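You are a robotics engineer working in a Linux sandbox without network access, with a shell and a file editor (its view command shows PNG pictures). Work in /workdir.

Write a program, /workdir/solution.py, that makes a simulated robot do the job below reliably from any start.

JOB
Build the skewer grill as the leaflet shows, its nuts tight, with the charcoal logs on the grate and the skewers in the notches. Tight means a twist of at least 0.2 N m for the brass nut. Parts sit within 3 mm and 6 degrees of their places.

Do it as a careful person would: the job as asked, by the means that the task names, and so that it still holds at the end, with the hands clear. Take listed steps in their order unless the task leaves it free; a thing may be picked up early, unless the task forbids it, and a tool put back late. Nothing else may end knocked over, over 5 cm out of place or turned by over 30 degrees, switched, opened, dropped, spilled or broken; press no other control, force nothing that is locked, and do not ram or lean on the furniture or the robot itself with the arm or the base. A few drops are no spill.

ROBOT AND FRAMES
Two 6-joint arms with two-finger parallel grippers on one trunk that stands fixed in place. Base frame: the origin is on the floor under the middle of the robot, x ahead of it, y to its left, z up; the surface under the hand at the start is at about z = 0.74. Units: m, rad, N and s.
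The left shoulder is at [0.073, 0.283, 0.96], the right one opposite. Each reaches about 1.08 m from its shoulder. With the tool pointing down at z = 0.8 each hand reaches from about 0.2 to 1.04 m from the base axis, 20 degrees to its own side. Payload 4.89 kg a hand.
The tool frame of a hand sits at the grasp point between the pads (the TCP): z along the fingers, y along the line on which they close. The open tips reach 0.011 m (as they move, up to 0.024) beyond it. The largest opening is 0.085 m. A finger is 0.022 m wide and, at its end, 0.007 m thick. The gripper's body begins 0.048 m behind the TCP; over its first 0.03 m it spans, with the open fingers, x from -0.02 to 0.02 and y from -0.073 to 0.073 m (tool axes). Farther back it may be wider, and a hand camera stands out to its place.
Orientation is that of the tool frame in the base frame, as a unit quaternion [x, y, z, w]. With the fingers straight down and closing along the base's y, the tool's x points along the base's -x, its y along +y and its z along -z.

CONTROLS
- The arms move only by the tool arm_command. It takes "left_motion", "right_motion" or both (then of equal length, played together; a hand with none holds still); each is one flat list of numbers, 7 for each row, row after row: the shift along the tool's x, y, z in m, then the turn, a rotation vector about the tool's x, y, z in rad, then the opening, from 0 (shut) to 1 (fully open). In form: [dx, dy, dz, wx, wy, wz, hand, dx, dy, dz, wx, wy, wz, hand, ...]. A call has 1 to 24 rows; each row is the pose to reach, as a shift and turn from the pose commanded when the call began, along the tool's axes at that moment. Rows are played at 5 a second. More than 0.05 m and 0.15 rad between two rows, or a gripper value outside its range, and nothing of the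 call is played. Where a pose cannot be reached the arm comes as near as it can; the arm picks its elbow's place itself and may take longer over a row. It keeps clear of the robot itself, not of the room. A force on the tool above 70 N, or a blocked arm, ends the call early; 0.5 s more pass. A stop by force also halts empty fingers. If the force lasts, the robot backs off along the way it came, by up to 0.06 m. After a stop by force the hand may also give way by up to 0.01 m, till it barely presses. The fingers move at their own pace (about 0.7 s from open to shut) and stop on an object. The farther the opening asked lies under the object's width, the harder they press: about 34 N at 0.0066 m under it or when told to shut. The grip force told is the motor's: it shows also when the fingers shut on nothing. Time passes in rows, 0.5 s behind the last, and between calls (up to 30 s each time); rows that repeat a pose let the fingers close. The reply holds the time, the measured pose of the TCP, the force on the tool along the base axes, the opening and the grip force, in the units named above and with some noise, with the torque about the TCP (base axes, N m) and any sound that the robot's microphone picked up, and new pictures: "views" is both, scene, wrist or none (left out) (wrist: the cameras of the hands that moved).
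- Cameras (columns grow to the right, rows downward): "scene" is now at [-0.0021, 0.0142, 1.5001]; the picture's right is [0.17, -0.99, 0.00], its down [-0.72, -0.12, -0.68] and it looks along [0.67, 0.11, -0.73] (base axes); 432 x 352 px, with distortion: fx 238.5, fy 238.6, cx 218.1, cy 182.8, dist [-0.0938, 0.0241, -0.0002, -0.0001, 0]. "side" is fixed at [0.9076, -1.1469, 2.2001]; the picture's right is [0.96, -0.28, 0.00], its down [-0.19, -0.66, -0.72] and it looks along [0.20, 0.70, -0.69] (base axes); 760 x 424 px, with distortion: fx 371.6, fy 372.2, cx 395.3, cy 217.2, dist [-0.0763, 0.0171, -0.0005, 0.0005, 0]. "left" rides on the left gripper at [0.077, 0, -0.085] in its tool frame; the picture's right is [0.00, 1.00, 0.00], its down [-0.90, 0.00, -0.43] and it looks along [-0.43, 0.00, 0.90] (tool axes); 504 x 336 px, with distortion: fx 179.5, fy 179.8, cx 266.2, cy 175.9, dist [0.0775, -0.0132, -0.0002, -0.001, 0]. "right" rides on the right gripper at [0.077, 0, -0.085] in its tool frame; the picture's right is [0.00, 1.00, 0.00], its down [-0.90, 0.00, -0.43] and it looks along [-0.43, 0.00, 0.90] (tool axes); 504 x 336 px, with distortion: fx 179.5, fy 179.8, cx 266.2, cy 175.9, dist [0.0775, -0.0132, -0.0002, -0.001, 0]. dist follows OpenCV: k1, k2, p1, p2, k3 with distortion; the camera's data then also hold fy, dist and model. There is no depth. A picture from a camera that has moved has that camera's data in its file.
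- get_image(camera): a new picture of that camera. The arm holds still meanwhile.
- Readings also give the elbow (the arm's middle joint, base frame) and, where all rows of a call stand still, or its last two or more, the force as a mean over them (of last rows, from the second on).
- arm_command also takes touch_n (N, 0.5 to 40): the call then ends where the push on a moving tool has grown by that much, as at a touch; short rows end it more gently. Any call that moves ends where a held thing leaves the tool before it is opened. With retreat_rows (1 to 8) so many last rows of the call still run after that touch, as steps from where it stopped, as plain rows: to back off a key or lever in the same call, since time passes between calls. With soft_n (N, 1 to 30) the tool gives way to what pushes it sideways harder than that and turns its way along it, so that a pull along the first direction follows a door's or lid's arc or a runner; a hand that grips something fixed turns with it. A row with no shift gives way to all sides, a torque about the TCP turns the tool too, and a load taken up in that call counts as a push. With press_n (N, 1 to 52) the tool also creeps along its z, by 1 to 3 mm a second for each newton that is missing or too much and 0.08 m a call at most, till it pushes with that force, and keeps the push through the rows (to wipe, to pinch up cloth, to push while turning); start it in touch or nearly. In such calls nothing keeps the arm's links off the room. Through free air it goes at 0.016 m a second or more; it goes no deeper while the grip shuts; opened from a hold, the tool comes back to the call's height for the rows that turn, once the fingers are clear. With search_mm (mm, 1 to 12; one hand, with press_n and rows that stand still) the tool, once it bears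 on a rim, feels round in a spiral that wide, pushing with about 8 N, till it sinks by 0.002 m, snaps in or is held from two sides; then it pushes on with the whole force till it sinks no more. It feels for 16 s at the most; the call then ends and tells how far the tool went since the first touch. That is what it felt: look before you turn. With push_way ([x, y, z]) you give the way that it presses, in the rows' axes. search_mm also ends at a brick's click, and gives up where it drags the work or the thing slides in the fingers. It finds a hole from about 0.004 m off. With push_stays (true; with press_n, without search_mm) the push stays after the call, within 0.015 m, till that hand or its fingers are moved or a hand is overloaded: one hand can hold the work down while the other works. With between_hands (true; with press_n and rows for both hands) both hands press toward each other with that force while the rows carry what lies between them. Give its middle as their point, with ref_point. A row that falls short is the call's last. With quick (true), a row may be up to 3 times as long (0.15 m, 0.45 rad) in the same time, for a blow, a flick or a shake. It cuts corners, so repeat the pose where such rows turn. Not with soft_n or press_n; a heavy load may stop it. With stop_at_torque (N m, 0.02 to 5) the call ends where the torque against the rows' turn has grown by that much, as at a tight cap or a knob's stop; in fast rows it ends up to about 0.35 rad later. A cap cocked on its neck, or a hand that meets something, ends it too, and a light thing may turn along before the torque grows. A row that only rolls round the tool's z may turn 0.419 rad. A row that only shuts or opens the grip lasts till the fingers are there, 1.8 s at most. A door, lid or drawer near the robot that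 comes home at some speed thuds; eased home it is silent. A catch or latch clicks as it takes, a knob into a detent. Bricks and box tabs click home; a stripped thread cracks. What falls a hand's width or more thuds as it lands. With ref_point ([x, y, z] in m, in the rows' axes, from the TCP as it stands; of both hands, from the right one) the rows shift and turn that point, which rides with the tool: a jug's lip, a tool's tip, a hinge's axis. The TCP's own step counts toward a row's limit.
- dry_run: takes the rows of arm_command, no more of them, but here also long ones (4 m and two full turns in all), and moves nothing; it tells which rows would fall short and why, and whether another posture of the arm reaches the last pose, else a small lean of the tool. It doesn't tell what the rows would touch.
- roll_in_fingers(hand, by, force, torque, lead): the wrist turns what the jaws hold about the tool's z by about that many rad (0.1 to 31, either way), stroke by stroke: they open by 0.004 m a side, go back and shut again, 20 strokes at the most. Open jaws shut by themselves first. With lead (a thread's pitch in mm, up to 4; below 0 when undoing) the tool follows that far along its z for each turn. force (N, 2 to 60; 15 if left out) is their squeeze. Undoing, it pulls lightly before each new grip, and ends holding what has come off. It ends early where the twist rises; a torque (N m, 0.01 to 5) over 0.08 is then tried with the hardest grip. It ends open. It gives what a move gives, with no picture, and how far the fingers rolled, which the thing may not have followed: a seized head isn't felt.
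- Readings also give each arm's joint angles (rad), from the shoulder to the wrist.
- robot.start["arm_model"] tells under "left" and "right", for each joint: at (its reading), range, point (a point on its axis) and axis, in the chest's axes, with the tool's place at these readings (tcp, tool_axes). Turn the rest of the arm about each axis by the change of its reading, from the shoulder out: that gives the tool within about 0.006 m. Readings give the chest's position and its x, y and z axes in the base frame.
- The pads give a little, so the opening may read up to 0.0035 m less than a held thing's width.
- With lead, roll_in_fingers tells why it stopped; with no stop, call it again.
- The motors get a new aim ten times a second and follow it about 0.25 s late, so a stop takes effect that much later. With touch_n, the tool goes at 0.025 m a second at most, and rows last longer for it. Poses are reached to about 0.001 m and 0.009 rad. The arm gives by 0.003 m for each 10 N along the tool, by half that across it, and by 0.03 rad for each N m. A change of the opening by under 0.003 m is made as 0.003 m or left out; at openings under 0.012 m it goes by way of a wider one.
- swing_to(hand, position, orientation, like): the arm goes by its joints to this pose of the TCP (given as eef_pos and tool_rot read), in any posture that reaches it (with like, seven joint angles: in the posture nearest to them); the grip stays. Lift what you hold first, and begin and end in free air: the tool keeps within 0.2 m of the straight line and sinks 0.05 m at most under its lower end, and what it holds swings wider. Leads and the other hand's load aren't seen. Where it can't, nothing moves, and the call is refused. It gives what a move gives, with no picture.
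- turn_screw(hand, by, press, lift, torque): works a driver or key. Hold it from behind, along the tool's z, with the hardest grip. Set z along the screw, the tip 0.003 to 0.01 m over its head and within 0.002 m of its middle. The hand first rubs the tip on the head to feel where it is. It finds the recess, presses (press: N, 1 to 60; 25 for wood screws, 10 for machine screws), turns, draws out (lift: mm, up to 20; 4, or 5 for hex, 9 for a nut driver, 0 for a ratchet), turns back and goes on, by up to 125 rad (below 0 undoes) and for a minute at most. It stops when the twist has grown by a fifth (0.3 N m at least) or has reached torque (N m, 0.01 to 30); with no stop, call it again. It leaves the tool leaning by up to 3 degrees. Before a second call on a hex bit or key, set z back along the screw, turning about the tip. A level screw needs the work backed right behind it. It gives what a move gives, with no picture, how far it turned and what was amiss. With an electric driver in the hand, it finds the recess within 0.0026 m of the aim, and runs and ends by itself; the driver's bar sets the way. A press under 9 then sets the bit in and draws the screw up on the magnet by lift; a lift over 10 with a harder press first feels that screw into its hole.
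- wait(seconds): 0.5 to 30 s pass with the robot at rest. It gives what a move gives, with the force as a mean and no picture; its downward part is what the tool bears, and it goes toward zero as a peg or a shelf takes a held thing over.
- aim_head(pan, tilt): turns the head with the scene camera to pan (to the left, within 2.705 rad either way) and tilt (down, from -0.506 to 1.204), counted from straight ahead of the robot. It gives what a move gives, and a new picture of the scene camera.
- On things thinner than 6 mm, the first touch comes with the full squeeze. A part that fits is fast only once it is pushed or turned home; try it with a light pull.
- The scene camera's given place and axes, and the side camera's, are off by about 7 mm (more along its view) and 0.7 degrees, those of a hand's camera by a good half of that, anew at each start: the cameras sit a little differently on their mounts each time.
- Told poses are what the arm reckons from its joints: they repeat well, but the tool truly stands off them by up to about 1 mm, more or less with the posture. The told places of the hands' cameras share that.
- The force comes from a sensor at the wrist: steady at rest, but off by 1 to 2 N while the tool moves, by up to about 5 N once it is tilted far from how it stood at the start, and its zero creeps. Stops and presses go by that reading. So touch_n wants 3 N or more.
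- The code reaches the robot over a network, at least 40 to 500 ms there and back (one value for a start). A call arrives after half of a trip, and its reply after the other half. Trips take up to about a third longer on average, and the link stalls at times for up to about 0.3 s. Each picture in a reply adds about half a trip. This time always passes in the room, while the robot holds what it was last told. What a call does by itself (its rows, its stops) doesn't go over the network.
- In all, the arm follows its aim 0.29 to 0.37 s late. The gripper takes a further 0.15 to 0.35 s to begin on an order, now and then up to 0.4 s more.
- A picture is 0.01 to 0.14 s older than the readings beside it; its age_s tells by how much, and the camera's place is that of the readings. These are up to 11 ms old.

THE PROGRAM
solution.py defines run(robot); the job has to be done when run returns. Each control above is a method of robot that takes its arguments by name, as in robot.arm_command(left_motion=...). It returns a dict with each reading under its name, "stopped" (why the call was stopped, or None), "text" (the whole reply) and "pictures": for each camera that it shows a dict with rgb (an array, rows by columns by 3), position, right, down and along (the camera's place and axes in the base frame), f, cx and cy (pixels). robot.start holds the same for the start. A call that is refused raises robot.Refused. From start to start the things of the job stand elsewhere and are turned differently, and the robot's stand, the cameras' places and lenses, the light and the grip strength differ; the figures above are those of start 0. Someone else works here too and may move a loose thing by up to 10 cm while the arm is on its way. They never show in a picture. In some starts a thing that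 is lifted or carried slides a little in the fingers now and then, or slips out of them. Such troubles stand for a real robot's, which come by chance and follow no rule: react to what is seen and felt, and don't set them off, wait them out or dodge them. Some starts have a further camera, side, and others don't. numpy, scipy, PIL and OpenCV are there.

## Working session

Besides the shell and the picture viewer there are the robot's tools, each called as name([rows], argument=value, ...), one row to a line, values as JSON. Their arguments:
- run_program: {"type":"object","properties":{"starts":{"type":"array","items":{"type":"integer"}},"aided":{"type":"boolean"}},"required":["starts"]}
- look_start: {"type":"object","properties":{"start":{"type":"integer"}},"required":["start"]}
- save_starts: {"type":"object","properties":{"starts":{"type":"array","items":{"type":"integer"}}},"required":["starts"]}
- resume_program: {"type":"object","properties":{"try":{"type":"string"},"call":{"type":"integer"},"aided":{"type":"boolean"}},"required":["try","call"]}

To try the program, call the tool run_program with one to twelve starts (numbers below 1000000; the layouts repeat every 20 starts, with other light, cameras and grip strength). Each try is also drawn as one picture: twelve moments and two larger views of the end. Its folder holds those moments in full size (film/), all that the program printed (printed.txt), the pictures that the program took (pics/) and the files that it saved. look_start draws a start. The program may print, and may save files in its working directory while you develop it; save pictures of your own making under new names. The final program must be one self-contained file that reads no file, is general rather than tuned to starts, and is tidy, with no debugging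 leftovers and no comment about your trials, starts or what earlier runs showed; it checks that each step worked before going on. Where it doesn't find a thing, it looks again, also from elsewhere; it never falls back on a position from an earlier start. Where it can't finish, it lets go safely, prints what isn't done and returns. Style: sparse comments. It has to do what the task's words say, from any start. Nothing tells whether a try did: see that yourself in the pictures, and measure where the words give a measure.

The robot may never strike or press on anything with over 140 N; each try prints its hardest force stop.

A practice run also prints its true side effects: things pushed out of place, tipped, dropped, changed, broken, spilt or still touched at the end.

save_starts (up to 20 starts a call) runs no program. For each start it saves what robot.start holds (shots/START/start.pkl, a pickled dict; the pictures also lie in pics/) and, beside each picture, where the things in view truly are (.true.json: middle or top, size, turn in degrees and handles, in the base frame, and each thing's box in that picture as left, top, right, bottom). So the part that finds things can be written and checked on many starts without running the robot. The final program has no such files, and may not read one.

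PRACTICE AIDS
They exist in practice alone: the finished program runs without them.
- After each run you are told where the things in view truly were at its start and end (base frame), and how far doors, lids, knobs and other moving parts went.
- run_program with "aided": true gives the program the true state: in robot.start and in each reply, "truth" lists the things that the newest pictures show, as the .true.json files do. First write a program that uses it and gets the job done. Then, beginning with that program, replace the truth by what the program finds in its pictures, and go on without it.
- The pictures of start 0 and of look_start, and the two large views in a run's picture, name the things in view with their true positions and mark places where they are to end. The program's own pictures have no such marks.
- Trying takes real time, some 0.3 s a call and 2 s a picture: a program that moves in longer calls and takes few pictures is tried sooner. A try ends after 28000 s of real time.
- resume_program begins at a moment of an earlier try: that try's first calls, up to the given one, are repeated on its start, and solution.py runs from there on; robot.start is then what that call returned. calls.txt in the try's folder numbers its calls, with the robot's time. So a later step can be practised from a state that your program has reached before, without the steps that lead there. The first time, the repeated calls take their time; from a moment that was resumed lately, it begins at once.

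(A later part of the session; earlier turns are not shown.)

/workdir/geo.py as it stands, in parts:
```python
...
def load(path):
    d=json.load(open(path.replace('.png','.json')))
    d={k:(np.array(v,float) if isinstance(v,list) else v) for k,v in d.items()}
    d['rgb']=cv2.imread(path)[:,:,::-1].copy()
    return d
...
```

```bash
cd /workdir; cat solution.py; cat dev/ba2.py; cat dev/rect.py; cat geo.py; cat grid.py; cat shots/0/*.true.json | head -c 3000; ls shots/0
```

```text
import numpy as np, cv2, time, pickle
from scipy.spatial.transform import Rotation as Rot

def down(yaw=0.0, pitch=0.0, roll=0.0):
    return (Rot.from_euler('z', yaw) * Rot.from_euler('y', -pitch) * Rot.from_euler('x', roll) * Rot.from_quat([0, 1, 0, 0])).as_matrix()
LOG = []
class Arm:
    def __init__(s, robot, side):
        s.r, s.side, s.grip = robot, side, 1.0
        s.take(robot.start); s.cp, s.cR, s.a = s.p, s.R, np.zeros(3)
        s.cR = np.array(robot.start['arm_model'][side]['tool_axes']).T
        u, _, v = np.linalg.svd(s.cR); s.cR = u @ v
    def take(s, rep):
        s.p = np.array(rep[s.side + '_eef_pos']); s.R = Rot.from_quat(rep[s.side + '_tool_rot']).as_matrix()
        s.f = np.array(rep[s.side + '_force']); s.open = rep[s.side + '_opening']
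def go(targets, hold=1, views=None, tag='', **kw):
    n = 1
    for s, (p, a) in targets.items():
        n = max(n, int(np.ceil(max(np.linalg.norm(np.array(p) - s.cp) / 0.045, np.linalg.norm(np.array(a) - s.a) / 0.135))))
    path = {s: [(s.cp + (np.array(p) - s.cp) * min(1, i / n), s.a + (np.array(a) - s.a) * min(1, i / n)) for i in range(1, n + hold + 1)] for s, (p, a) in targets.items()}
    for k in range(0, n + hold, 24):
        args = dict(kw)
        for s in targets:
            part = path[s][k:k + 24]
            args[s.side + '_motion'] = [float(x) for p, a in part for x in (*(s.cR.T @ (p - s.cp)), *Rot.from_matrix(s.cR.T @ down(*a)).as_rotvec(), s.grip)]
            s.cp, s.a = part[-1]; s.cR = down(*s.a)
        if k + 24 >= n + hold and views: args['views'] = views
        rep = s.r.arm_command(**args)
    LOG.append((tag, rep))
    for s in targets:
        s.take(rep)

        if np.linalg.norm(s.p - s.cp) > 0.003: s.cp, s.cR = s.p, s.R
    return rep
def survey(L, R):
    r = np.radians
    go({L: ([*L.cp[:2], 1.08], (0, 0, 0)), R: ([*R.cp[:2], 1.08], (0, 0, 0))})
    for x, y, yaw, pitch in ((0.52, 0.15, 0, 0), (0.72, 0.15, 0, 0), (0.80, 0.38, 50, -10), (0.76, 0.58, -50, 0), (0.60, 0.40, -100, -15), (0.50, 0.55, -20, 10), (0.60, 0.42, 80, -10), (0.66, 0.36, 0, -20)):
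        go({L: ([x, y, 1.05], (r(yaw), r(pitch), 0)), R: ([x, y - 0.62, 1.05], (r(yaw), r(pitch), 0))}, views='wrist', tag='survey')
def run(robot):
    t0 = time.time()
    L, R = Arm(robot, 'left'), Arm(robot, 'right')
    LOG.append(('start', robot.start))
    survey(L, R)
    th = [t for _, rep in LOG for t in rep.get('truth', [])]

    c = np.array([t for t in th if 'frame' in t['name']][0]['centre'])
    r = np.radians
    go({L: ([0.45, 0.6, 1.1], (0, 0, 0)), R: ([0.45, -0.6, 1.1], (0, 0, 0))})
    for A, sg in ((R, -1), (L, 1)):
        go({A: ([c[0] - 0.05, c[1] + sg * 0.1, 1.0], (0, 0, 0))})
        for dx, dy, yaw in ((0, 0.1, 0), (-0.03, 0.02, 0), (0, 0.1, -90), (0, 0.06, -170), (0, 0.1, 60)):
            go({A: ([c[0] + dx, c[1] + sg * dy, 0.90], (r(yaw * sg), 0, 0))}, views='wrist', tag='frame')
        if A is L:
            for t in [t for t in LOG[0][1]['truth'] if 'brick' in t['name'] or 'log' in t['name']][::3]:
                go({A: ([*t['centre'][:2], 0.88], (0, 0, 0))}, views='wrist', tag='part')
        go({A: ([0.45, sg * 0.6, 1.1], (0, 0, 0))})
    if abs(c[0] - 0.603) < 0.002:
        go({L: ([0.55, 0.12, 1.1], (0, 0, 0)), R: ([0.55, -0.16, 1.15], (r(90), r(65), 0))})
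        for g, yaw in ((1, 90), (0.75, 90), (0.5, 90), (0.3, 90), (0.0, 90), (0.3, 0), (0.3, -90)):
            L.grip = g
            go({L: ([0.55, 0.12, 1.1], (r(yaw), 0, 0)), R: ([0.55, -0.02, 1.12], (r(90), r(65), 0))}, hold=6, views='wrist', tag='grip')
        L.grip = 1
        go({L: ([0.55, 0.3, 1.1], (0, 0, 0)), R: ([0.5, -0.4, 1.15], (0, 0, 0))})
        go({L: ([0.75, 0.12, 1.05], (0, r(30), 0))}, views='wrist', tag='leaf')
    pickle.dump(LOG, open('log.pkl', 'wb'))
    print('real', time.time() - t0)
import sys; sys.path.insert(0,'/workdir')
from geo import *
import glob
from scipy.optimize import least_squares
from scipy.spatial.transform import Rotation as Rot
def corrected(p,x):
    q=dict(p); R=Rc(p); R2=Rot.from_rotvec(x[3:6]).as_matrix()@R
    q['position']=p['position']+x[:3]@R; q['right'],q['down'],q['along']=R2
    if len(x)>6:
        q['f']=p['f']*(1+x[6]);q['fy']=p['fy']*(1+x[6]+x[7]);q['cx']=p['cx']+x[8]*1000;q['cy']=p['cy']+x[9]*1000
        q['dist']=p['dist']+np.array([x[10],x[11],0,0,0])
    return q
def matches(fs):
    P=[load(f) for f in fs]
    G=np.array([cv2.cvtColor(p['rgb'],cv2.COLOR_RGB2GRAY) for p in P])
    mask=np.full(G[0].shape,255,np.uint8)
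    cv2.fillPoly(mask,[np.array([[0,270],[85,265],[165,195],[200,195],[200,240],[160,300],[160,318],[360,318],[360,300],[325,240],[325,195],[360,195],[430,265],[504,270],[504,336],[0,336]])],0)
    sift=cv2.SIFT_create(contrastThreshold=0.02,enable_precise_upscale=True)
    F=[]
    for g in G:
        k,d=sift.detectAndCompute(cv2.GaussianBlur(g,(0,0),0.6),mask)
        ok=[a.size<6 for a in k]
        F.append((np.array([a.pt for a in k])[ok],d[ok]))
    M=[]
    for i in range(len(P)):
        for j in range(i):
            b=P[j]['position']-P[i]['position']
            if not 0.02<np.linalg.norm(b)<0.3: continue
            m=cv2.BFMatcher().knnMatch(F[i][1],F[j][1],k=2)
            m=[a for a,c in m if a.distance<0.65*c.distance]
            if len(m)<4: continue
            M.append((i,j,F[i][0][[x.queryIdx for x in m]],F[j][0][[x.trainIdx for x in m]]))
    return P,M
def calibrate(P,M,free):
    def full(y):
        x=np.zeros(12);x[free]=y;return x
    def res(y):
        Q=[corrected(p,full(y)) for p in P]; out=[]
        for i,j,a,c in M:
            b=Q[j]['position']-Q[i]['position']; a=ray(Q[i],a); c=ray(Q[j],c)
            n1=np.cross(b,a); n2=np.cross(b,c)
            out.append(Q[0]['f']*(n1*c).sum(1)/np.sqrt((n1**2).sum(1)+(n2**2).sum(1)))
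        return np.concatenate(out)
    x=np.zeros(len(free))
    for s in (2,0.3):
        r=least_squares(res,x,loss='cauchy',f_scale=s,x_scale=0.001,diff_step=None,max_nfev=12); x=r.x
    e=res(x); print(len(e),'med',np.median(abs(e)),np.round(full(x)*1000,2), np.round(np.sqrt(np.diag(np.linalg.inv(r.jac.T@r.jac)))*300,2))
    return full(x)
if __name__=='__main__':
    fs=sorted(glob.glob(sys.argv[1]+'/pics/*_'+sys.argv[2]+'.png'))
    P,M=matches(fs)
    for free in (range(6),range(7),list(range(7))+[8,9],range(12)):
        x=calibrate(P,M,list(free))
    np.save(sys.argv[1]+'/cal_'+sys.argv[2]+'.npy',x)
import sys; sys.path.insert(0,'/workdir'); sys.path.insert(0,'/workdir/dev')
from geo import *
from ba2 import corrected
X0=np.array([2.07,4.0,10.05,6.37,-4.03,-1.03])/1000
def L(n,run='003_start0',x=X0,side='right'): return corrected(load(f'/workdir/runs/{run}/pics/{n:03d}_{side}.png'),x)
def rect(p,o,e1,e2,r1,r2,S=10,g=0.55,grid=5,gain=1):
    a=np.arange(r1[0],r1[1],1/S);b=np.arange(r2[0],r2[1],1/S)
    A,B=np.meshgrid(a,b)
    X=np.array(o)+(A[...,None]*np.array(e1)+B[...,None]*np.array(e2))/1000
    uv=proj(p,X.reshape(-1,3)).reshape(*A.shape,2).astype(np.float32)
    im=cv2.remap(p['rgb'][:,:,::-1],uv[...,0],uv[...,1],cv2.INTER_CUBIC)
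    im=np.clip((im/255.*gain)**g*255,0,255).astype(np.uint8)
    for v in range(int(np.ceil(r1[0]/grid)*grid),int(r1[1]),grid):
        for w in range(int(np.ceil(r2[0]/grid)*grid),int(r2[1]),grid):
            cv2.circle(im,(int((v-r1[0])*S),int((w-r2[0])*S)),1,(0,0,255) if v%10 or w%10 else (0,255,255),-1)
        if v%10==0: cv2.putText(im,str(v),(int((v-r1[0])*S)-12,12),0,0.4,(0,0,255),1)
    for w in range(int(np.ceil(r2[0]/10)*10),int(r2[1]),10): cv2.putText(im,str(w),(0,int((w-r2[0])*S)+4),0,0.4,(0,0,255),1)
    return im
def tile(ims,cols,out):
    H=max(i.shape[0] for i in ims);W=max(i.shape[1] for i in ims)
    ims=[cv2.copyMakeBorder(i,0,H-i.shape[0]+2,0,W-i.shape[1]+2,0) for i in ims]
    while len(ims)%cols: ims.append(np.zeros_like(ims[0]))
    cv2.imwrite('/workdir/view/'+out,np.vstack([np.hstack(ims[i:i+cols]) for i in range(0,len(ims),cols)]))
import numpy as np, cv2, json, pickle
def load(path):
    d=json.load(open(path.replace('.png','.json')))
    d={k:(np.array(v,float) if isinstance(v,list) else v) for k,v in d.items()}
    d['rgb']=cv2.imread(path)[:,:,::-1].copy()
    return d
def Rc(p):
    R=np.array([p['right'],p['down'],p['along']]); u,s,v=np.linalg.svd(R); return u@v
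def K(p): return np.array([[p['f'],0,p['cx']],[0,p.get('fy',p['f']),p['cy']],[0,0,1]])
def proj(p,X):
    X=np.atleast_2d(X); c=(X-p['position'])@Rc(p).T
    x,y=c[:,0]/c[:,2],c[:,1]/c[:,2]
    k1,k2,p1,p2,k3=p.get('dist',np.zeros(5)); r2=x*x+y*y; g=1+k1*r2+k2*r2*r2+k3*r2**3
    xd=x*g+2*p1*x*y+p2*(r2+2*x*x); yd=y*g+p1*(r2+2*y*y)+2*p2*x*y
    return np.stack([p['f']*xd+p['cx'],p.get('fy',p['f'])*yd+p['cy']],1)
def ray(p,uv):
    uv=np.atleast_2d(np.array(uv,float))
    n=cv2.undistortPointsIter(uv[:,None],K(p),np.array(p.get('dist',np.zeros(5))),None,None,(3,50,1e-9))[:,0]
    d=np.c_[n,np.ones(len(n))]@Rc(p); return d/np.linalg.norm(d,axis=1,keepdims=True)
def onz(p,uv,z):
    d=ray(p,uv); return p['position']+d*((z-p['position'][2])/d[:,2:3])
def tri(obs):
    A=np.zeros((3,3));b=np.zeros(3)
    for p,uv in obs:
        d=ray(p,uv)[0];M=np.eye(3)-np.outer(d,d);A+=M;b+=M@p['position']
    return np.linalg.solve(A,b)
import sys,cv2,numpy as np
# grid.py out scale cols gamma files...
out,k,cols,g=sys.argv[1],float(sys.argv[2]),int(sys.argv[3]),float(sys.argv[4])
ims=[]
for f in sys.argv[5:]:
    im=cv2.imread(f); im=((im/255.)**g*255).astype(np.uint8)
    im=cv2.resize(im,None,fx=k,fy=k,interpolation=cv2.INTER_CUBIC)
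    cv2.putText(im,f.split('/')[-1][:-4],(5,22),0,0.7,(0,0,255),2); ims.append(im)
H=max(i.shape[0] for i in ims);W=max(i.shape[1] for i in ims)
ims=[cv2.copyMakeBorder(i,0,H-i.shape[0],0,W-i.shape[1],0) for i in ims]
while len(ims)%cols: ims.append(np.zeros_like(ims[0]))
cv2.imwrite(out,np.vstack([np.hstack(ims[i:i+cols]) for i in range(0,len(ims),cols)]))
pics
start.pklcat: 'shots/0/*.true.json': No such file or directory
```

View /workdir/start0/pics/000_scene.png

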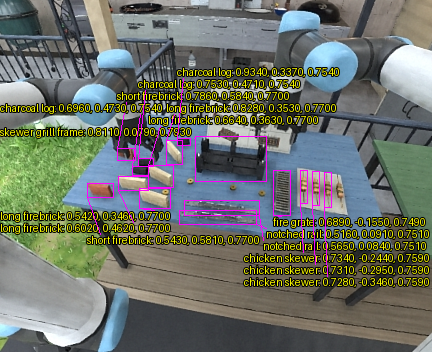

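```bash
cd /workdir; ls shots/0/pics runs/005_start0 runs/005_start0/pics view; python3 -c "
import json,glob
for f in sorted(glob.glob('shots/0/pics/*.true.json'))[:1]:
    d=json.load(open(f))
    print(json.dumps(d)[:3500])
"; python3 grid.py view/g.png 1 4 0.8 $(ls runs/005_start0/pics/*_left.png | head -16)
```

```text
runs/005_start0:
calls.txt
film
film.png
log.pkl
pics
printed.txt
solution.py

runs/005_start0/pics:
000_left.json
000_left.png
000_right.json
000_right.png
000_scene.json
000_scene.png
000_side.json
000_side.png
002_left.json
002_left.png
002_right.json
002_right.png
003_left.json
003_left.png
003_right.json
003_right.png
005_left.json
005_left.png
005_right.json
005_right.png
006_left.json
006_left.png
006_right.json
006_right.png
008_left.json
008_left.png
008_right.json
008_right.png
009_left.json
009_left.png
009_right.json
009_right.png
011_left.json
011_left.png
011_right.json
011_right.png
012_left.json
012_left.png
012_right.json
012_right.png
017_right.json
017_right.png
018_right.json
018_right.png
019_right.json
019_right.png
021_right.json
021_right.png
024_right.json
024_right.png
028_left.json
028_left.png
029_left.json
029_left.png
031_left.json
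031_left.png
032_left.json
032_left.png
036_left.json
036_left.png
037_left.json
037_left.png
038_left.json
038_left.png
040_left.json
040_left.png

shots/0/pics:
000_left.json
000_left.png
000_left.true.json
000_right.json
000_right.png
000_right.true.json
000_scene.json
000_scene.png
000_scene.true.json
000_side.json
000_side.png
000_side.true.json

view:
a.png
b.png
c.png
l1.png
l4.png
l5.png
l6.png
m0.png
m1.png
{"time_s": 0.0, "things": [{"name": "skewer grill frame", "centre": [0.811, 0.079, 0.793], "size": [0.295, 0.141, 0.106], "yaw": 90.0, "tilt": 0, "foot_top_z": [0.74, 0.846], "box": [61, 228, 229, 313]}, {"name": "long firebrick", "centre": [0.542, 0.346, 0.77], "size": [0.116, 0.018, 0.06], "yaw": 80.0, "tilt": 0, "foot_top_z": [0.74, 0.8], "box": [242, 144, 307, 171]}, {"name": "long firebrick", "centre": [0.602, 0.462, 0.77], "size": [0.116, 0.018, 0.06], "yaw": 91.0, "tilt": 0, "foot_top_z": [0.74, 0.8], "box": [299, 174, 366, 196]}, {"name": "long firebrick", "centre": [0.664, 0.363, 0.77], "size": [0.116, 0.018, 0.06], "yaw": 67.0, "tilt": 0, "foot_top_z": [0.74, 0.8], "box": [254, 191, 308, 228]}, {"name": "long firebrick", "centre": [0.828, 0.353, 0.77], "size": [0.116, 0.018, 0.06], "yaw": -136.0, "tilt": 0, "foot_top_z": [0.74, 0.8], "box": [256, 239, 294, 285]}, {"name": "short firebrick", "centre": [0.543, 0.581, 0.77], "size": [0.089, 0.018, 0.06], "yaw": 92.0, "tilt": 0, "foot_top_z": [0.74, 0.8], "box": [366, 146, 440, 167]}, {"name": "short firebrick", "centre": [0.786, 0.584, 0.77], "size": [0.089, 0.018, 0.06], "yaw": 78.0, "tilt": 0, "foot_top_z": [0.74, 0.8], "box": [371, 240, 397, 265]}, {"name": "fire grate", "centre": [0.689, -0.155, 0.749], "size": [0.225, 0.058, 0.018], "yaw": -3.0, "tilt": 0, "foot_top_z": [0.74, 0.758], "box": [-1,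 167, 85, 257]}, {"name": "charcoal log", "centre": [0.696, 0.473, 0.754], "size": [0.028, 0.032, 0.06], "yaw": 90.0, "tilt": 90, "foot_top_z": [0.74, 0.768], "box": [312, 210, 341, 223]}, {"name": "charcoal log", "centre": [0.753, 0.471, 0.754], "size": [0.028, 0.032, 0.06], "yaw": -32.0, "tilt": 90, "foot_top_z": [0.74, 0.768], "box": [309, 228, 328, 243]}, {"name": "charcoal log", "centre": [0.934, 0.337, 0.754], "size": [0.028, 0.032, 0.06], "yaw": -35.0, "tilt": 90, "foot_top_z": [0.74, 0.768], "box": [257, 276, 281, 293]}, {"name": "notched rail", "centre": [0.516, 0.091, 0.751], "size": [0.296, 0.022, 0.022], "yaw": -88.0, "tilt": 0, "foot_top_z": [0.74, 0.762], "box": [59, 128, 221, 149]}, {"name": "notched rail", "centre": [0.565, 0.084, 0.751], "size": [0.296, 0.022, 0.022], "yaw": -89.0, "tilt": 0, "foot_top_z": [0.74, 0.762], "box": [67, 156, 221, 169]}, {"name": "chicken skewer", "centre": [0.734, -0.244, 0.759], "size": [0.023, 0.023, 0.2], "yaw": -93.0, "tilt": 90, "foot_top_z": [0.748, 0.771], "box": [-14, 199, 33, 268]}, {"name": "chicken skewer", "centre": [0.731, -0.295, 0.759], "size": [0.023, 0.023, 0.2], "yaw": -92.0, "tilt": 90, "foot_top_z": [0.748, 0.771], "box": [-14, 221, 11, 267]}, {"name": "chicken skewer", "centre": [0.728, -0.346, 0.759], "size": [0.023, 0.023, 0.2], "yaw": -95.0, "tilt": 90, "foot_top_z": [0.748, 0.771]}]}
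```

View /workdir/view/g.png

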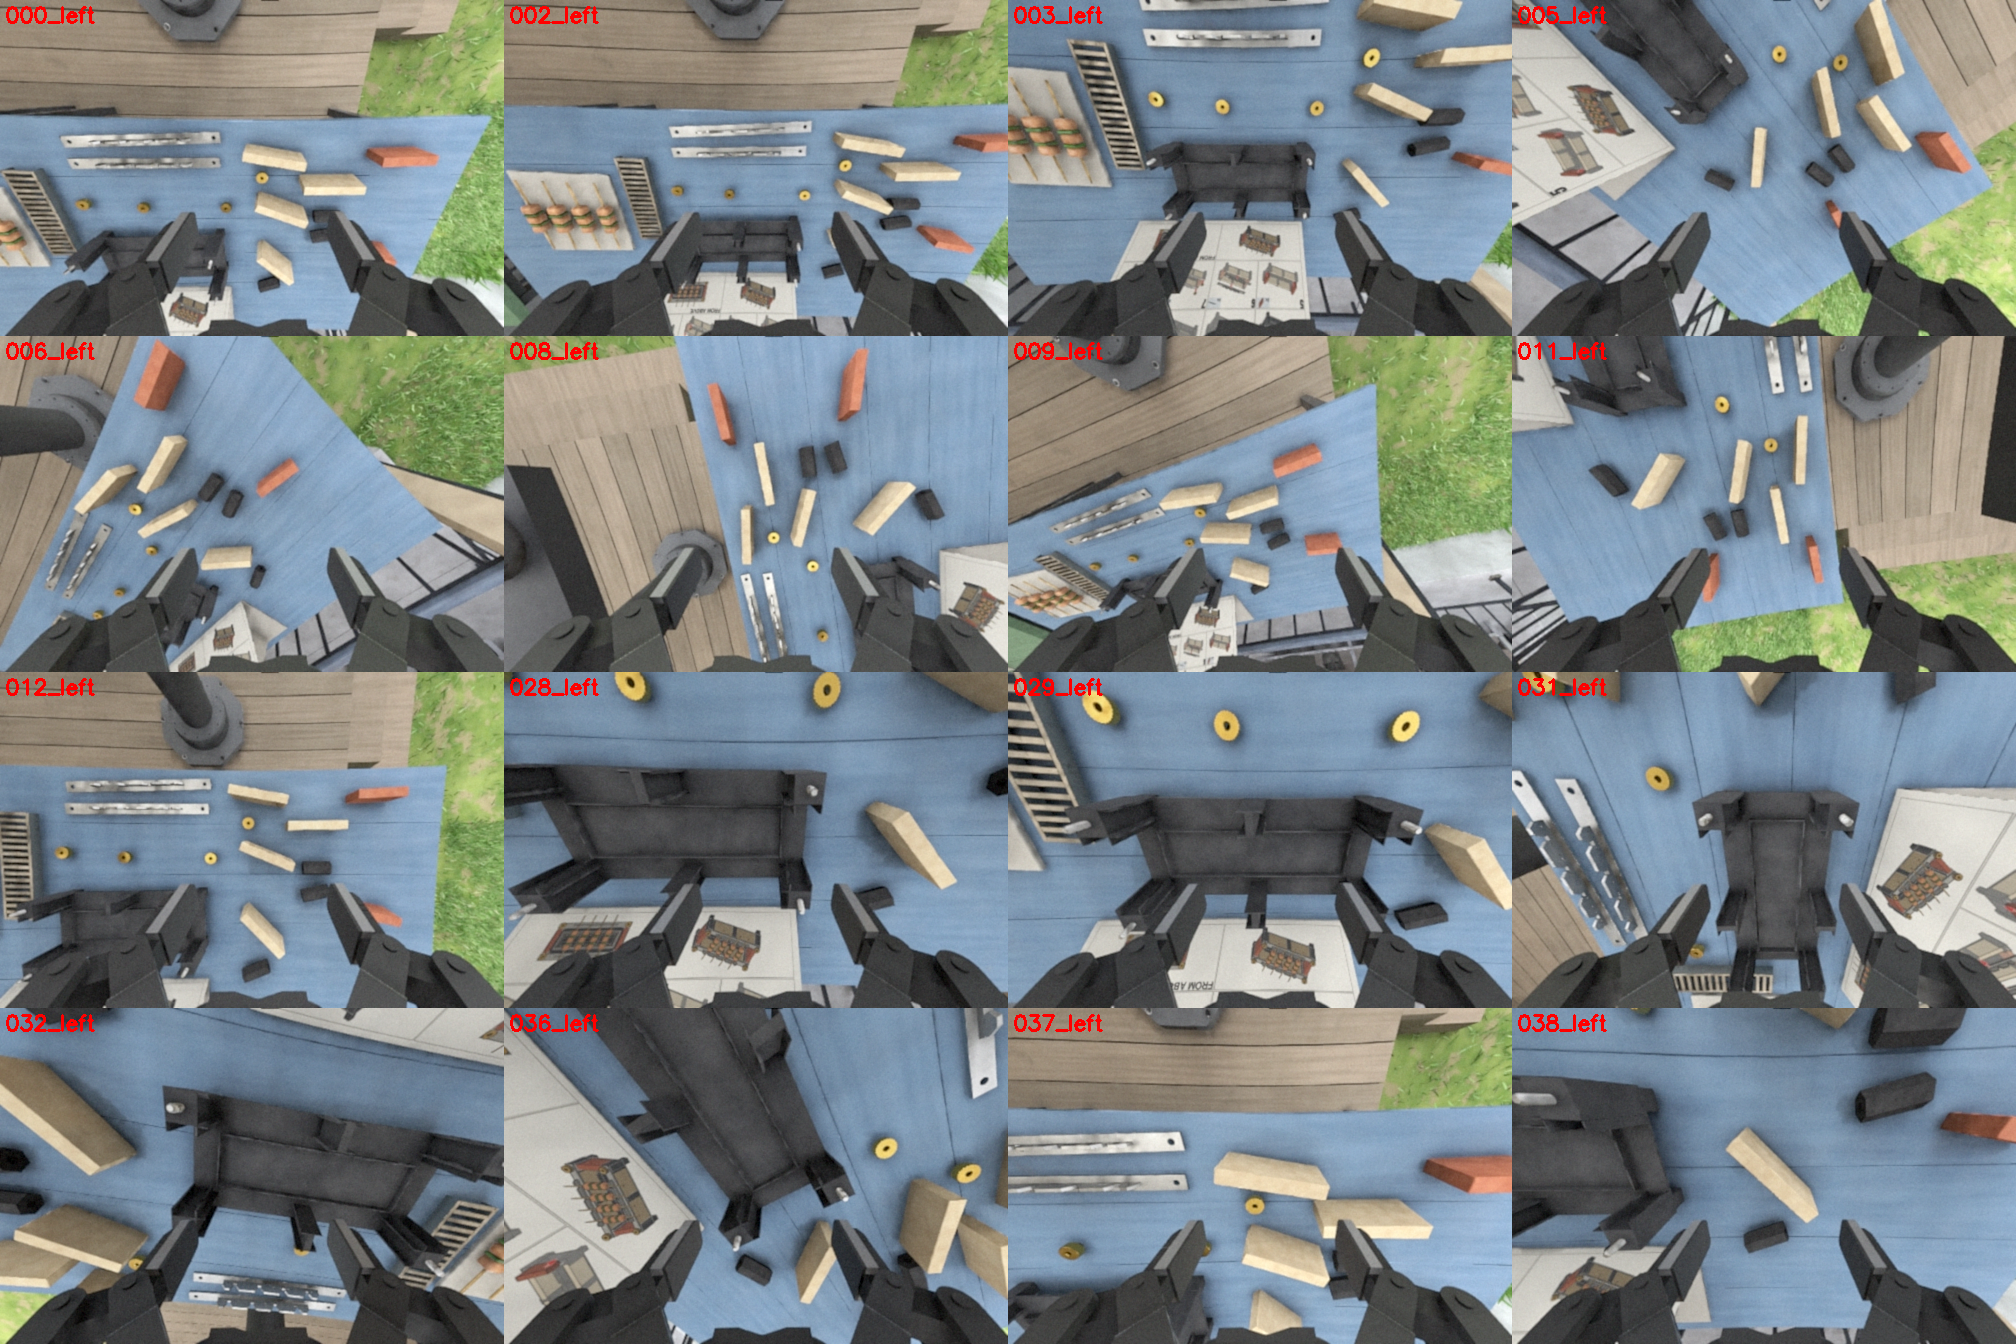

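```bash
cd /workdir; df -h . | tail -1; python3 -c "
import pickle,numpy as np
L=pickle.load(open('runs/005_start0/log.pkl','rb'))
print([t for t,_ in L])
r=L[4][1]
for k,v in r.items():
    if k=='pictures':
        for c,p in v.items(): print(c,{a:(b if a!='rgb' else b.shape) for a,b in p.items()})
    elif k!='truth': print(k,repr(v)[:700])
s=L[0][1]
print(s.keys()); print(s['arm_model']['left'])
"; head -c 900 runs/005_start0/calls.txt; cat runs/005_start0/pics/005_left.json
```

```text
/dev/vda        252G  2.1G   80G   3% /
['start', '', 'survey', 'survey', 'survey', 'survey', 'survey', 'survey', 'survey', 'survey', '', '', 'frame', 'frame', 'frame', 'frame', 'frame', '', '', 'frame', 'frame', 'frame', 'frame', 'frame', 'part', 'part', 'part', '']
stopped None
text "t: 9.0\nleft_eef_pos: [0.7995, 0.3804, 1.05]\nleft_tool_rot: [-0.422, 0.902, -0.038, -0.079]\nleft_force: [-0.3, -0.3, -0.3]\nleft_ft_torque: [0.01, -0.07, 0.02]\nleft_opening: 0.0852\nleft_grip_force: 0.0\nleft_joint angles: [-0.168, 0.67, 0.0, 0.88, 1.417, 1.454, 0.7]\nleft_elbow: [0.321, 0.4569, 1.293]\nright_eef_pos: [0.7996, -0.2396, 1.0499]\nright_tool_rot: [-0.422, 0.902, -0.036, -0.08]\nright_force: [0.2, -0.8, -0.2]\nright_ft_torque: [0.09, 0.01, 0.0]\nright_opening: 0.0852\nright_grip_force: 0.0\nright_joint angles: [0.101, 0.768, 0.0, 0.712, 1.353, 1.691, -0.766]\nright_elbow: [0.353, -0.3829, 1.2659]\nleft joints allow a turn about the tool's z of: [3.665, -2.269]\nright joints 
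t 9.0
left_eef_pos [0.7995, 0.3804, 1.05]
left_tool_rot [-0.422, 0.902, -0.038, -0.079]
left_force [-0.3, -0.3, -0.3]
left_ft_torque [0.01, -0.07, 0.02]
left_opening 0.0852
left_grip_force 0.0
left_joint angles [-0.168, 0.67, 0.0, 0.88, 1.417, 1.454, 0.7]
left_elbow [0.321, 0.4569, 1.293]
right_eef_pos [0.7996, -0.2396, 1.0499]
right_tool_rot [-0.422, 0.902, -0.036, -0.08]
right_force [0.2, -0.8, -0.2]
right_ft_torque [0.09, 0.01, 0.0]
right_opening 0.0852
right_grip_force 0.0
right_joint angles [0.101, 0.768, 0.0, 0.712, 1.353, 1.691, -0.766]
right_elbow [0.353, -0.3829, 1.2659]
left joints allow a turn about the tool's z of [3.665, -2.269]
right joints allow a turn about the tool's z of [3.665, -2.269]
chest position [0.0, -0.0001, 0.9598]
chest axes [[1.0, 0.0003, 0.0], [-0.0003, 1.0, 0.0001], [0.0, -0.0001, 1.0]]
head pan, tilt [0.168, 0.822]
right {'position': array([ 0.7594, -0.2856,  1.1479]), 'right': array([-0.7682,  0.6402,  0.0037]), 'down': array([0.6181, 0.7401, 0.2651]), 'along': array([ 0.167 ,  0.206 , -0.9642]), 'f': 179.5, 'cx': 266.2, 'cy': 175.9, 'fy': 179.8, 'dist': array([ 0.0775, -0.0132, -0.0002, -0.001 ,  0.    ]), 'model': 'radial', 'age_s': 0.048, 'rgb': (336, 504, 3)}
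left {'position': array([0.7599, 0.3331, 1.1465]), 'right': array([-0.7683,  0.64  , -0.0022]), 'down': array([0.6169, 0.7414, 0.2642]), 'along': array([ 0.1708,  0.2015, -0.9645]), 'f': 179.5, 'cx': 266.2, 'cy': 175.9, 'fy': 179.8, 'dist': array([ 0.0775, -0.0132, -0.0002, -0.001 ,  0.    ]), 'model': 'radial', 'age_s': 0.025, 'rgb': (336, 504, 3)}
dict_keys(['stopped', 'text', 't', 'left_eef_pos', 'left_tool_rot', 'left_force', 'left_ft_torque', 'left_opening', 'left_grip_force', 'left_joint angles', 'left_elbow', 'right_eef_pos', 'right_tool_rot', 'right_force', 'right_ft_torque', 'right_opening', 'right_grip_force', 'right_joint angles', 'right_elbow', 'chest position', 'chest axes', 'head pan, tilt', 'truth', 'pictures', 'arm_model'])
{'at': [-0.09687, -0.09163, 0.0, 1.97746, 1.88565, 1.57167, -0.09721], 'range': [[-2.96706, 2.96706], [-1.65806, 1.95477], [0.0, 0.0], [0.03491, 2.86234], [-1.15192, 4.76475], [-2.96706, 2.96706], [-3.05433, 3.05433]], 'point': [[0.06, 0.42, 0.0], [0.0734, 0.2826, 0.0], [0.0734, 0.2826, 0.0], [0.022, 0.4093, 0.4232], [0.3929, 0.4453, 0.3017], [0.4052, 0.3189, 0.3017], [0.5047, 0.3287, 0.2017]], 'axis': [[0.0, 0.0, -1.0], [-0.0968, 0.9953, 0.0], [0.0, 0.0, 0.0], [-0.0968, 0.9953, 0.0], [0.0968, -0.9953, 0.0], [0.9953, 0.0968, -0.0002], [0.0003, -0.0008, 1.0]], 'slides': [False, False, False, False, False, False, False], 'tcp': [0.5047, 0.3288, 0.0597], 'tool_axes': [[-1.0, 0.0004, 0.0003], [0.0004, 1.0, 0.0008], [-0.0003, 0.0008, -1.0]]}
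1 1.3 s arm_command
2 4.3 s arm_command
3 6.5 s arm_command
4 9.0 s arm_command
5 12.7 s arm_command
6 15.2 s arm_command
7 18.6 s arm_command
8 22.5 s arm_command
9 25.8 s arm_command
10 28.8 s arm_command
11 32.8 s arm_command
12 34.4 s arm_command
13 36.0 s arm_command
14 39.5 s arm_command
15 42.7 s arm_command
16 48.4 s arm_command
17 50.6 s arm_command
18 54.8 s arm_command
19 58.2 s arm_command
20 59.8 s arm_command
21 61.3 s arm_command
22 64.8 s arm_command
23 68.0 s arm_command
24 73.7 s arm_command
25 75.9 s arm_command
26 78.5 s arm_command
27 81.0 s arm_command
28 82.8 s arm_command
29 85.5 s arm_command
{"position": [0.7599, 0.3331, 1.1465], "right": [-0.7683, 0.64, -0.0022], "down": [0.6169, 0.7414, 0.2642], "along": [0.1708, 0.2015, -0.9645], "f": 179.5, "cx": 266.2, "cy": 175.9, "fy": 179.8, "dist": [0.0775, -0.0132, -0.0002, -0.001, 0], "model": "radial", "age_s": 0.025}
```

```bash
mkdir -p /workdir/src && cd /workdir && cat > src/10_shapes.py <<'EOF'
"""Builds the skewer grill: grate, logs, bricks, rails, nuts and skewers, in the leaflet's order."""
import itertools

import cv2
import numpy as np
from scipy import ndimage
from scipy.spatial import ConvexHull
from scipy.spatial.transform import Rotation

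MM = 0.001
TABLE = 0.74


def pose(xyz=(0, 0, 0), yaw=0.0, pitch=0.0, roll=0.0):
    T = np.eye(4)
    T[:3, :3] = Rotation.from_euler('ZYX', [yaw, pitch, roll]).as_matrix()
    T[:3, 3] = xyz
    return T


def inv(T):
    out = np.eye(4)
    out[:3, :3] = T[:3, :3].T
    out[:3, 3] = -T[:3, 3] @ T[:3, :3]
    return out


def apply(T, points):
    return np.asarray(points) @ T[:3, :3].T + T[:3, 3]


def twist(x):
    T = np.eye(4)
    T[:3, :3] = Rotation.from_rotvec(x[3:]).as_matrix()
    T[:3, 3] = x[:3]
    return T


def untwist(T):
    return np.r_[T[:3, 3], Rotation.from_matrix(T[:3, :3]).as_rotvec()]


def yaw_of(T):
    return np.arctan2(T[1, 0], T[0, 0])


def wrap(angle, period=2 * np.pi):
    return (angle + period / 2) % period - period / 2


def unit(v):
    return v / (np.linalg.norm(v, axis=-1, keepdims=True) + 1e-12)


# ---------------------------------------------------------------- shapes, in mm

def box(x, y, z):
    return np.array(list(itertools.product(x, y, z)), float)


def prism(radius, ends, sides=16, axis=2, phase=0.0):
    a = phase + np.arange(sides) * 2 * np.pi / sides
    points = np.array([(radius * np.cos(t), radius * np.sin(t), e) for t in a for e in ends])
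    return np.roll(points, axis + 1, axis=1)


def mirrored(solids, x=(1, -1), y=(1, -1)):
    return [s * (a, b, 1) for s in solids for a in x for b in y]


class Shape:
    """A union of convex solids, with points along the edges that a camera can see."""

    def __init__(self, solids, holes=(), step=2.5):
        self.solids = [s * MM for s in solids]
        hulls = [ConvexHull(s) for s in self.solids]
        faces = [np.unique(h.equations.round(7), axis=0) for h in hulls]
        most = max(map(len, faces))
        self.planes = np.array([f[np.arange(most) % len(f)] for f in faces])
        corners = np.vstack(self.solids)
        self.low, self.high = corners.min(0), corners.max(0)
        self.middle = (self.low + self.high) / 2
        self.radius = np.linalg.norm(corners - self.middle, axis=1).max()
        edges = np.array([e for h in hulls for e in self.edges_of(h, step * MM)])
        p, n1, n2 = edges[:, 0], edges[:, 2], edges[:, 3]
        cos = (n1 * n2).sum(1, keepdims=True)
        for way in (unit(n1 + n2), unit(n1 - n2 * cos) - 0.3 * n2, unit(n2 - n1 * cos) - 0.3 * n1):
            edges[self.depth(p + 0.2 * MM * way) > 0, 1] = 0
        rims = [[np.array([x + r * np.cos(t), y + r * np.sin(t), z]) * MM, (-np.sin(t), np.cos(t), 0), (0, 0, 1), (0, 0, 1)]
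                for x, y, z, r in holes for t in np.arange(16) * np.pi / 8]
        smooth = np.r_[cos[:, 0] > 0.8, np.zeros(len(rims), bool)]
        edges = np.concatenate([edges, np.reshape(rims, (-1, 4, 3))])
        keep = edges[:, 1].any(1)
        self.points, self.tangents, self.n1, self.n2 = edges[keep].transpose(1, 0, 2)
        self.smooth = smooth[keep]

    @staticmethod
    def edges_of(hull, step):
        for i, corners in enumerate(hull.simplices):
            for k, j in enumerate(hull.neighbors[i]):
                n1, n2 = hull.equations[i, :3], hull.equations[j, :3]
                if j > i and n1 @ n2 < 0.9999:
                    a, b = hull.points[np.delete(corners, k)]
                    count = max(1, round(np.linalg.norm(b - a) / step))
                    for t in (np.arange(count) + 0.5) / count:
                        yield a + (b - a) * t, unit(b - a), n1, n2

    def depth(self, points):
        """How far each point lies inside; below zero for points outside."""
        return -(self.planes[..., :3] @ points.T + self.planes[..., 3:]).max(1).min(0)

    def hides(self, eye, points, margin=0.0):
        planes = self.planes.astype(np.float32)
        rays = (points - eye).astype(np.float32)
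        slope = planes[..., :3] @ rays.T
        t = (margin - planes[..., :3] @ eye - planes[..., 3]).astype(np.float32)[..., None] / np.where(slope == 0, 1e-9, slope)
        enter = np.where(slope < 0, t, 0).max(1)
        leave = np.where(slope >= 0, t, 1).min(1)
        return (enter < np.minimum(leave, 1) - 1e-4).any(0)


FLOOR, KERB, POST, STUD = 28.5, 36.6, 89.5, 106.0
STUD_U, STUD_V = 135.2, 58.0
NOTCHES = (-69, -23, 23, 69)


def frame_shape():
    u0, u1, v0, v1, up = 122.8, 147.5, 45.6, 70.3, (FLOOR, POST)
    corner = [box((u0, u1), (v0, v1), up), prism(3, (POST, STUD)) + (STUD_U, STUD_V, 0),
              box((u0 - 8, u0), (v0, v0 + 2), up), box((u0 - 8, u0), (v1 - 2, v1), up),
              box((u0, u0 + 2), (v0 - 8, v0), up), box((u1 - 2, u1), (v0 - 8, v0), up)]
    side = [box((-4, 4), (v0, v1), up), box((-12, 12), (v0, v0 + 2), up), box((-12, 12), (v1 - 2, v1), up),
            box((-117.5, 117.5), (30, 33.6), (FLOOR, KERB))]
    end = [box((114, 117.5), (-30, 30), (FLOOR, KERB))]
    plate = box((-u1, u1), (-v1, v1), (FLOOR - 4, FLOOR))
    return Shape([plate] + mirrored(corner) + mirrored(side, x=(1,)) + mirrored(end, y=(1,)), step=3)


def grate_shape():
    bars = [box((u - 2.85, u + 2.85), (-24, 24), (10, 18)) for u in np.linspace(-109.65, 109.65, 17)]
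    return Shape(mirrored([box((-112.5, 112.5), (24, 29), (0, 18))], x=(1,)) + bars, step=4)


def rail_shape():
    fin = (-2.15, 2.15)
    teeth = [(-92, -92, -77.5, -71.5)] + [(u - 20.5, u - 14.5, u + 14.5, u + 20.5) for u in (-46, 0, 46)] + [(71.5, 77.5, 92, 92)]
    solids = [np.vstack([box((a, d), fin, (12,)), box((b, c), fin, (22,))]) for a, b, c, d in teeth]
    solids += [box((-148, 148), (-11, 11), (0, 5)), box((-92, 92), fin, (5, 12))]
    return Shape(solids, holes=[(s * STUD_U, 0, 5, 3.65) for s in (1, -1)])


def skewer_shape():
    meat = [prism(11.7, (u - 10, u + 10), 12, 0) for u in (-28.5, 0, 28.5)]
    return Shape([prism(2, (-100, 100), 12, 0)] + meat)


SHAPES = {
    'frame': frame_shape(),
    'grate': grate_shape(),
    'log': Shape([prism(16.1, (-30, 30), 6, 0) + (0, 0, 14)]),
    'long brick': Shape([box((-58, 58), (-9, 9), (0, 60))]),
    'short brick': Shape([box((-44.5, 44.5), (-9, 9), (0, 60))]),
    'rail': rail_shape(),
    'nut': Shape([prism(12.5, (0, 14.5), 24)], holes=[(0, 0, 14.5, 3.4)]),
    'skewer': skewer_shape(),
    'leaflet': Shape([np.vstack([box((-210, 210), (0, 210), (0,)), box((-210, 210), (148,), (257,))])], step=10),
}


class Thing:
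    def __init__(self, kind, T):
        self.kind, self.shape, self.T = kind, SHAPES[kind], T

    @property
    def middle(self):
        return apply(self.T, self.shape.middle)
EOF
cat > dev/data.py <<'EOF'
import pickle,glob,numpy as np
def log(n):
    return pickle.load(open(glob.glob(f'/workdir/runs/00[56]_start{n}/log.pkl')[0],'rb'))
KIND={'skewer grill frame':'frame','long firebrick':'long brick','short firebrick':'short brick','fire grate':'grate','charcoal log':'log','notched rail':'rail','chicken skewer':'skewer'}
def truth(L):
    out=[]
    for _,r in L:
        for t in r.get('truth',[]):
            if not any(t['name']==o['name'] and np.linalg.norm(np.subtract(t['centre'],o['centre']))<0.004 for o in out): out.append(t)
    return out
EOF
python3 -c "
import sys; sys.path.insert(0,'dev')
import time; t=time.time()
exec(open('src/10_shapes.py').read())
print(time.time()-t,{k:(len(s.points),s.planes.shape) for k,s in SHAPES.items()})
from data import *
L=log(0); T=truth(L)
for t in T: print(t['name'],t['centre'],t['yaw'],t['tilt'])
"
```

```text
0.349698543548584 {'frame': (2696, (35, 18, 4)), 'grate': (1248, (19, 6, 4)), 'log': (216, (1, 8, 4)), 'long brick': (308, (1, 6, 4)), 'short brick': (268, (1, 6, 4)), 'rail': (788, (7, 6, 4)), 'nut': (64, (1, 26, 4)), 'skewer': (1128, (4, 14, 4)), 'leaflet': (280, (1, 5, 4))}
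skewer grill frame [0.811, 0.079, 0.793] 90.0 0
long firebrick [0.542, 0.346, 0.77] 80.0 0
long firebrick [0.602, 0.462, 0.77] 91.0 0
long firebrick [0.664, 0.363, 0.77] 67.0 0
long firebrick [0.828, 0.353, 0.77] -136.0 0
short firebrick [0.543, 0.581, 0.77] 92.0 0
short firebrick [0.786, 0.584, 0.77] 78.0 0
fire grate [0.689, -0.155, 0.749] -3.0 0
charcoal log [0.696, 0.473, 0.754] 90.0 90
charcoal log [0.753, 0.471, 0.754] -32.0 90
charcoal log [0.934, 0.337, 0.754] -35.0 90
notched rail [0.516, 0.091, 0.751] -88.0 0
notched rail [0.565, 0.084, 0.751] -89.0 0
chicken skewer [0.734, -0.244, 0.759] -93.0 90
chicken skewer [0.731, -0.295, 0.759] -92.0 90
chicken skewer [0.728, -0.346, 0.759] -95.0 90
```

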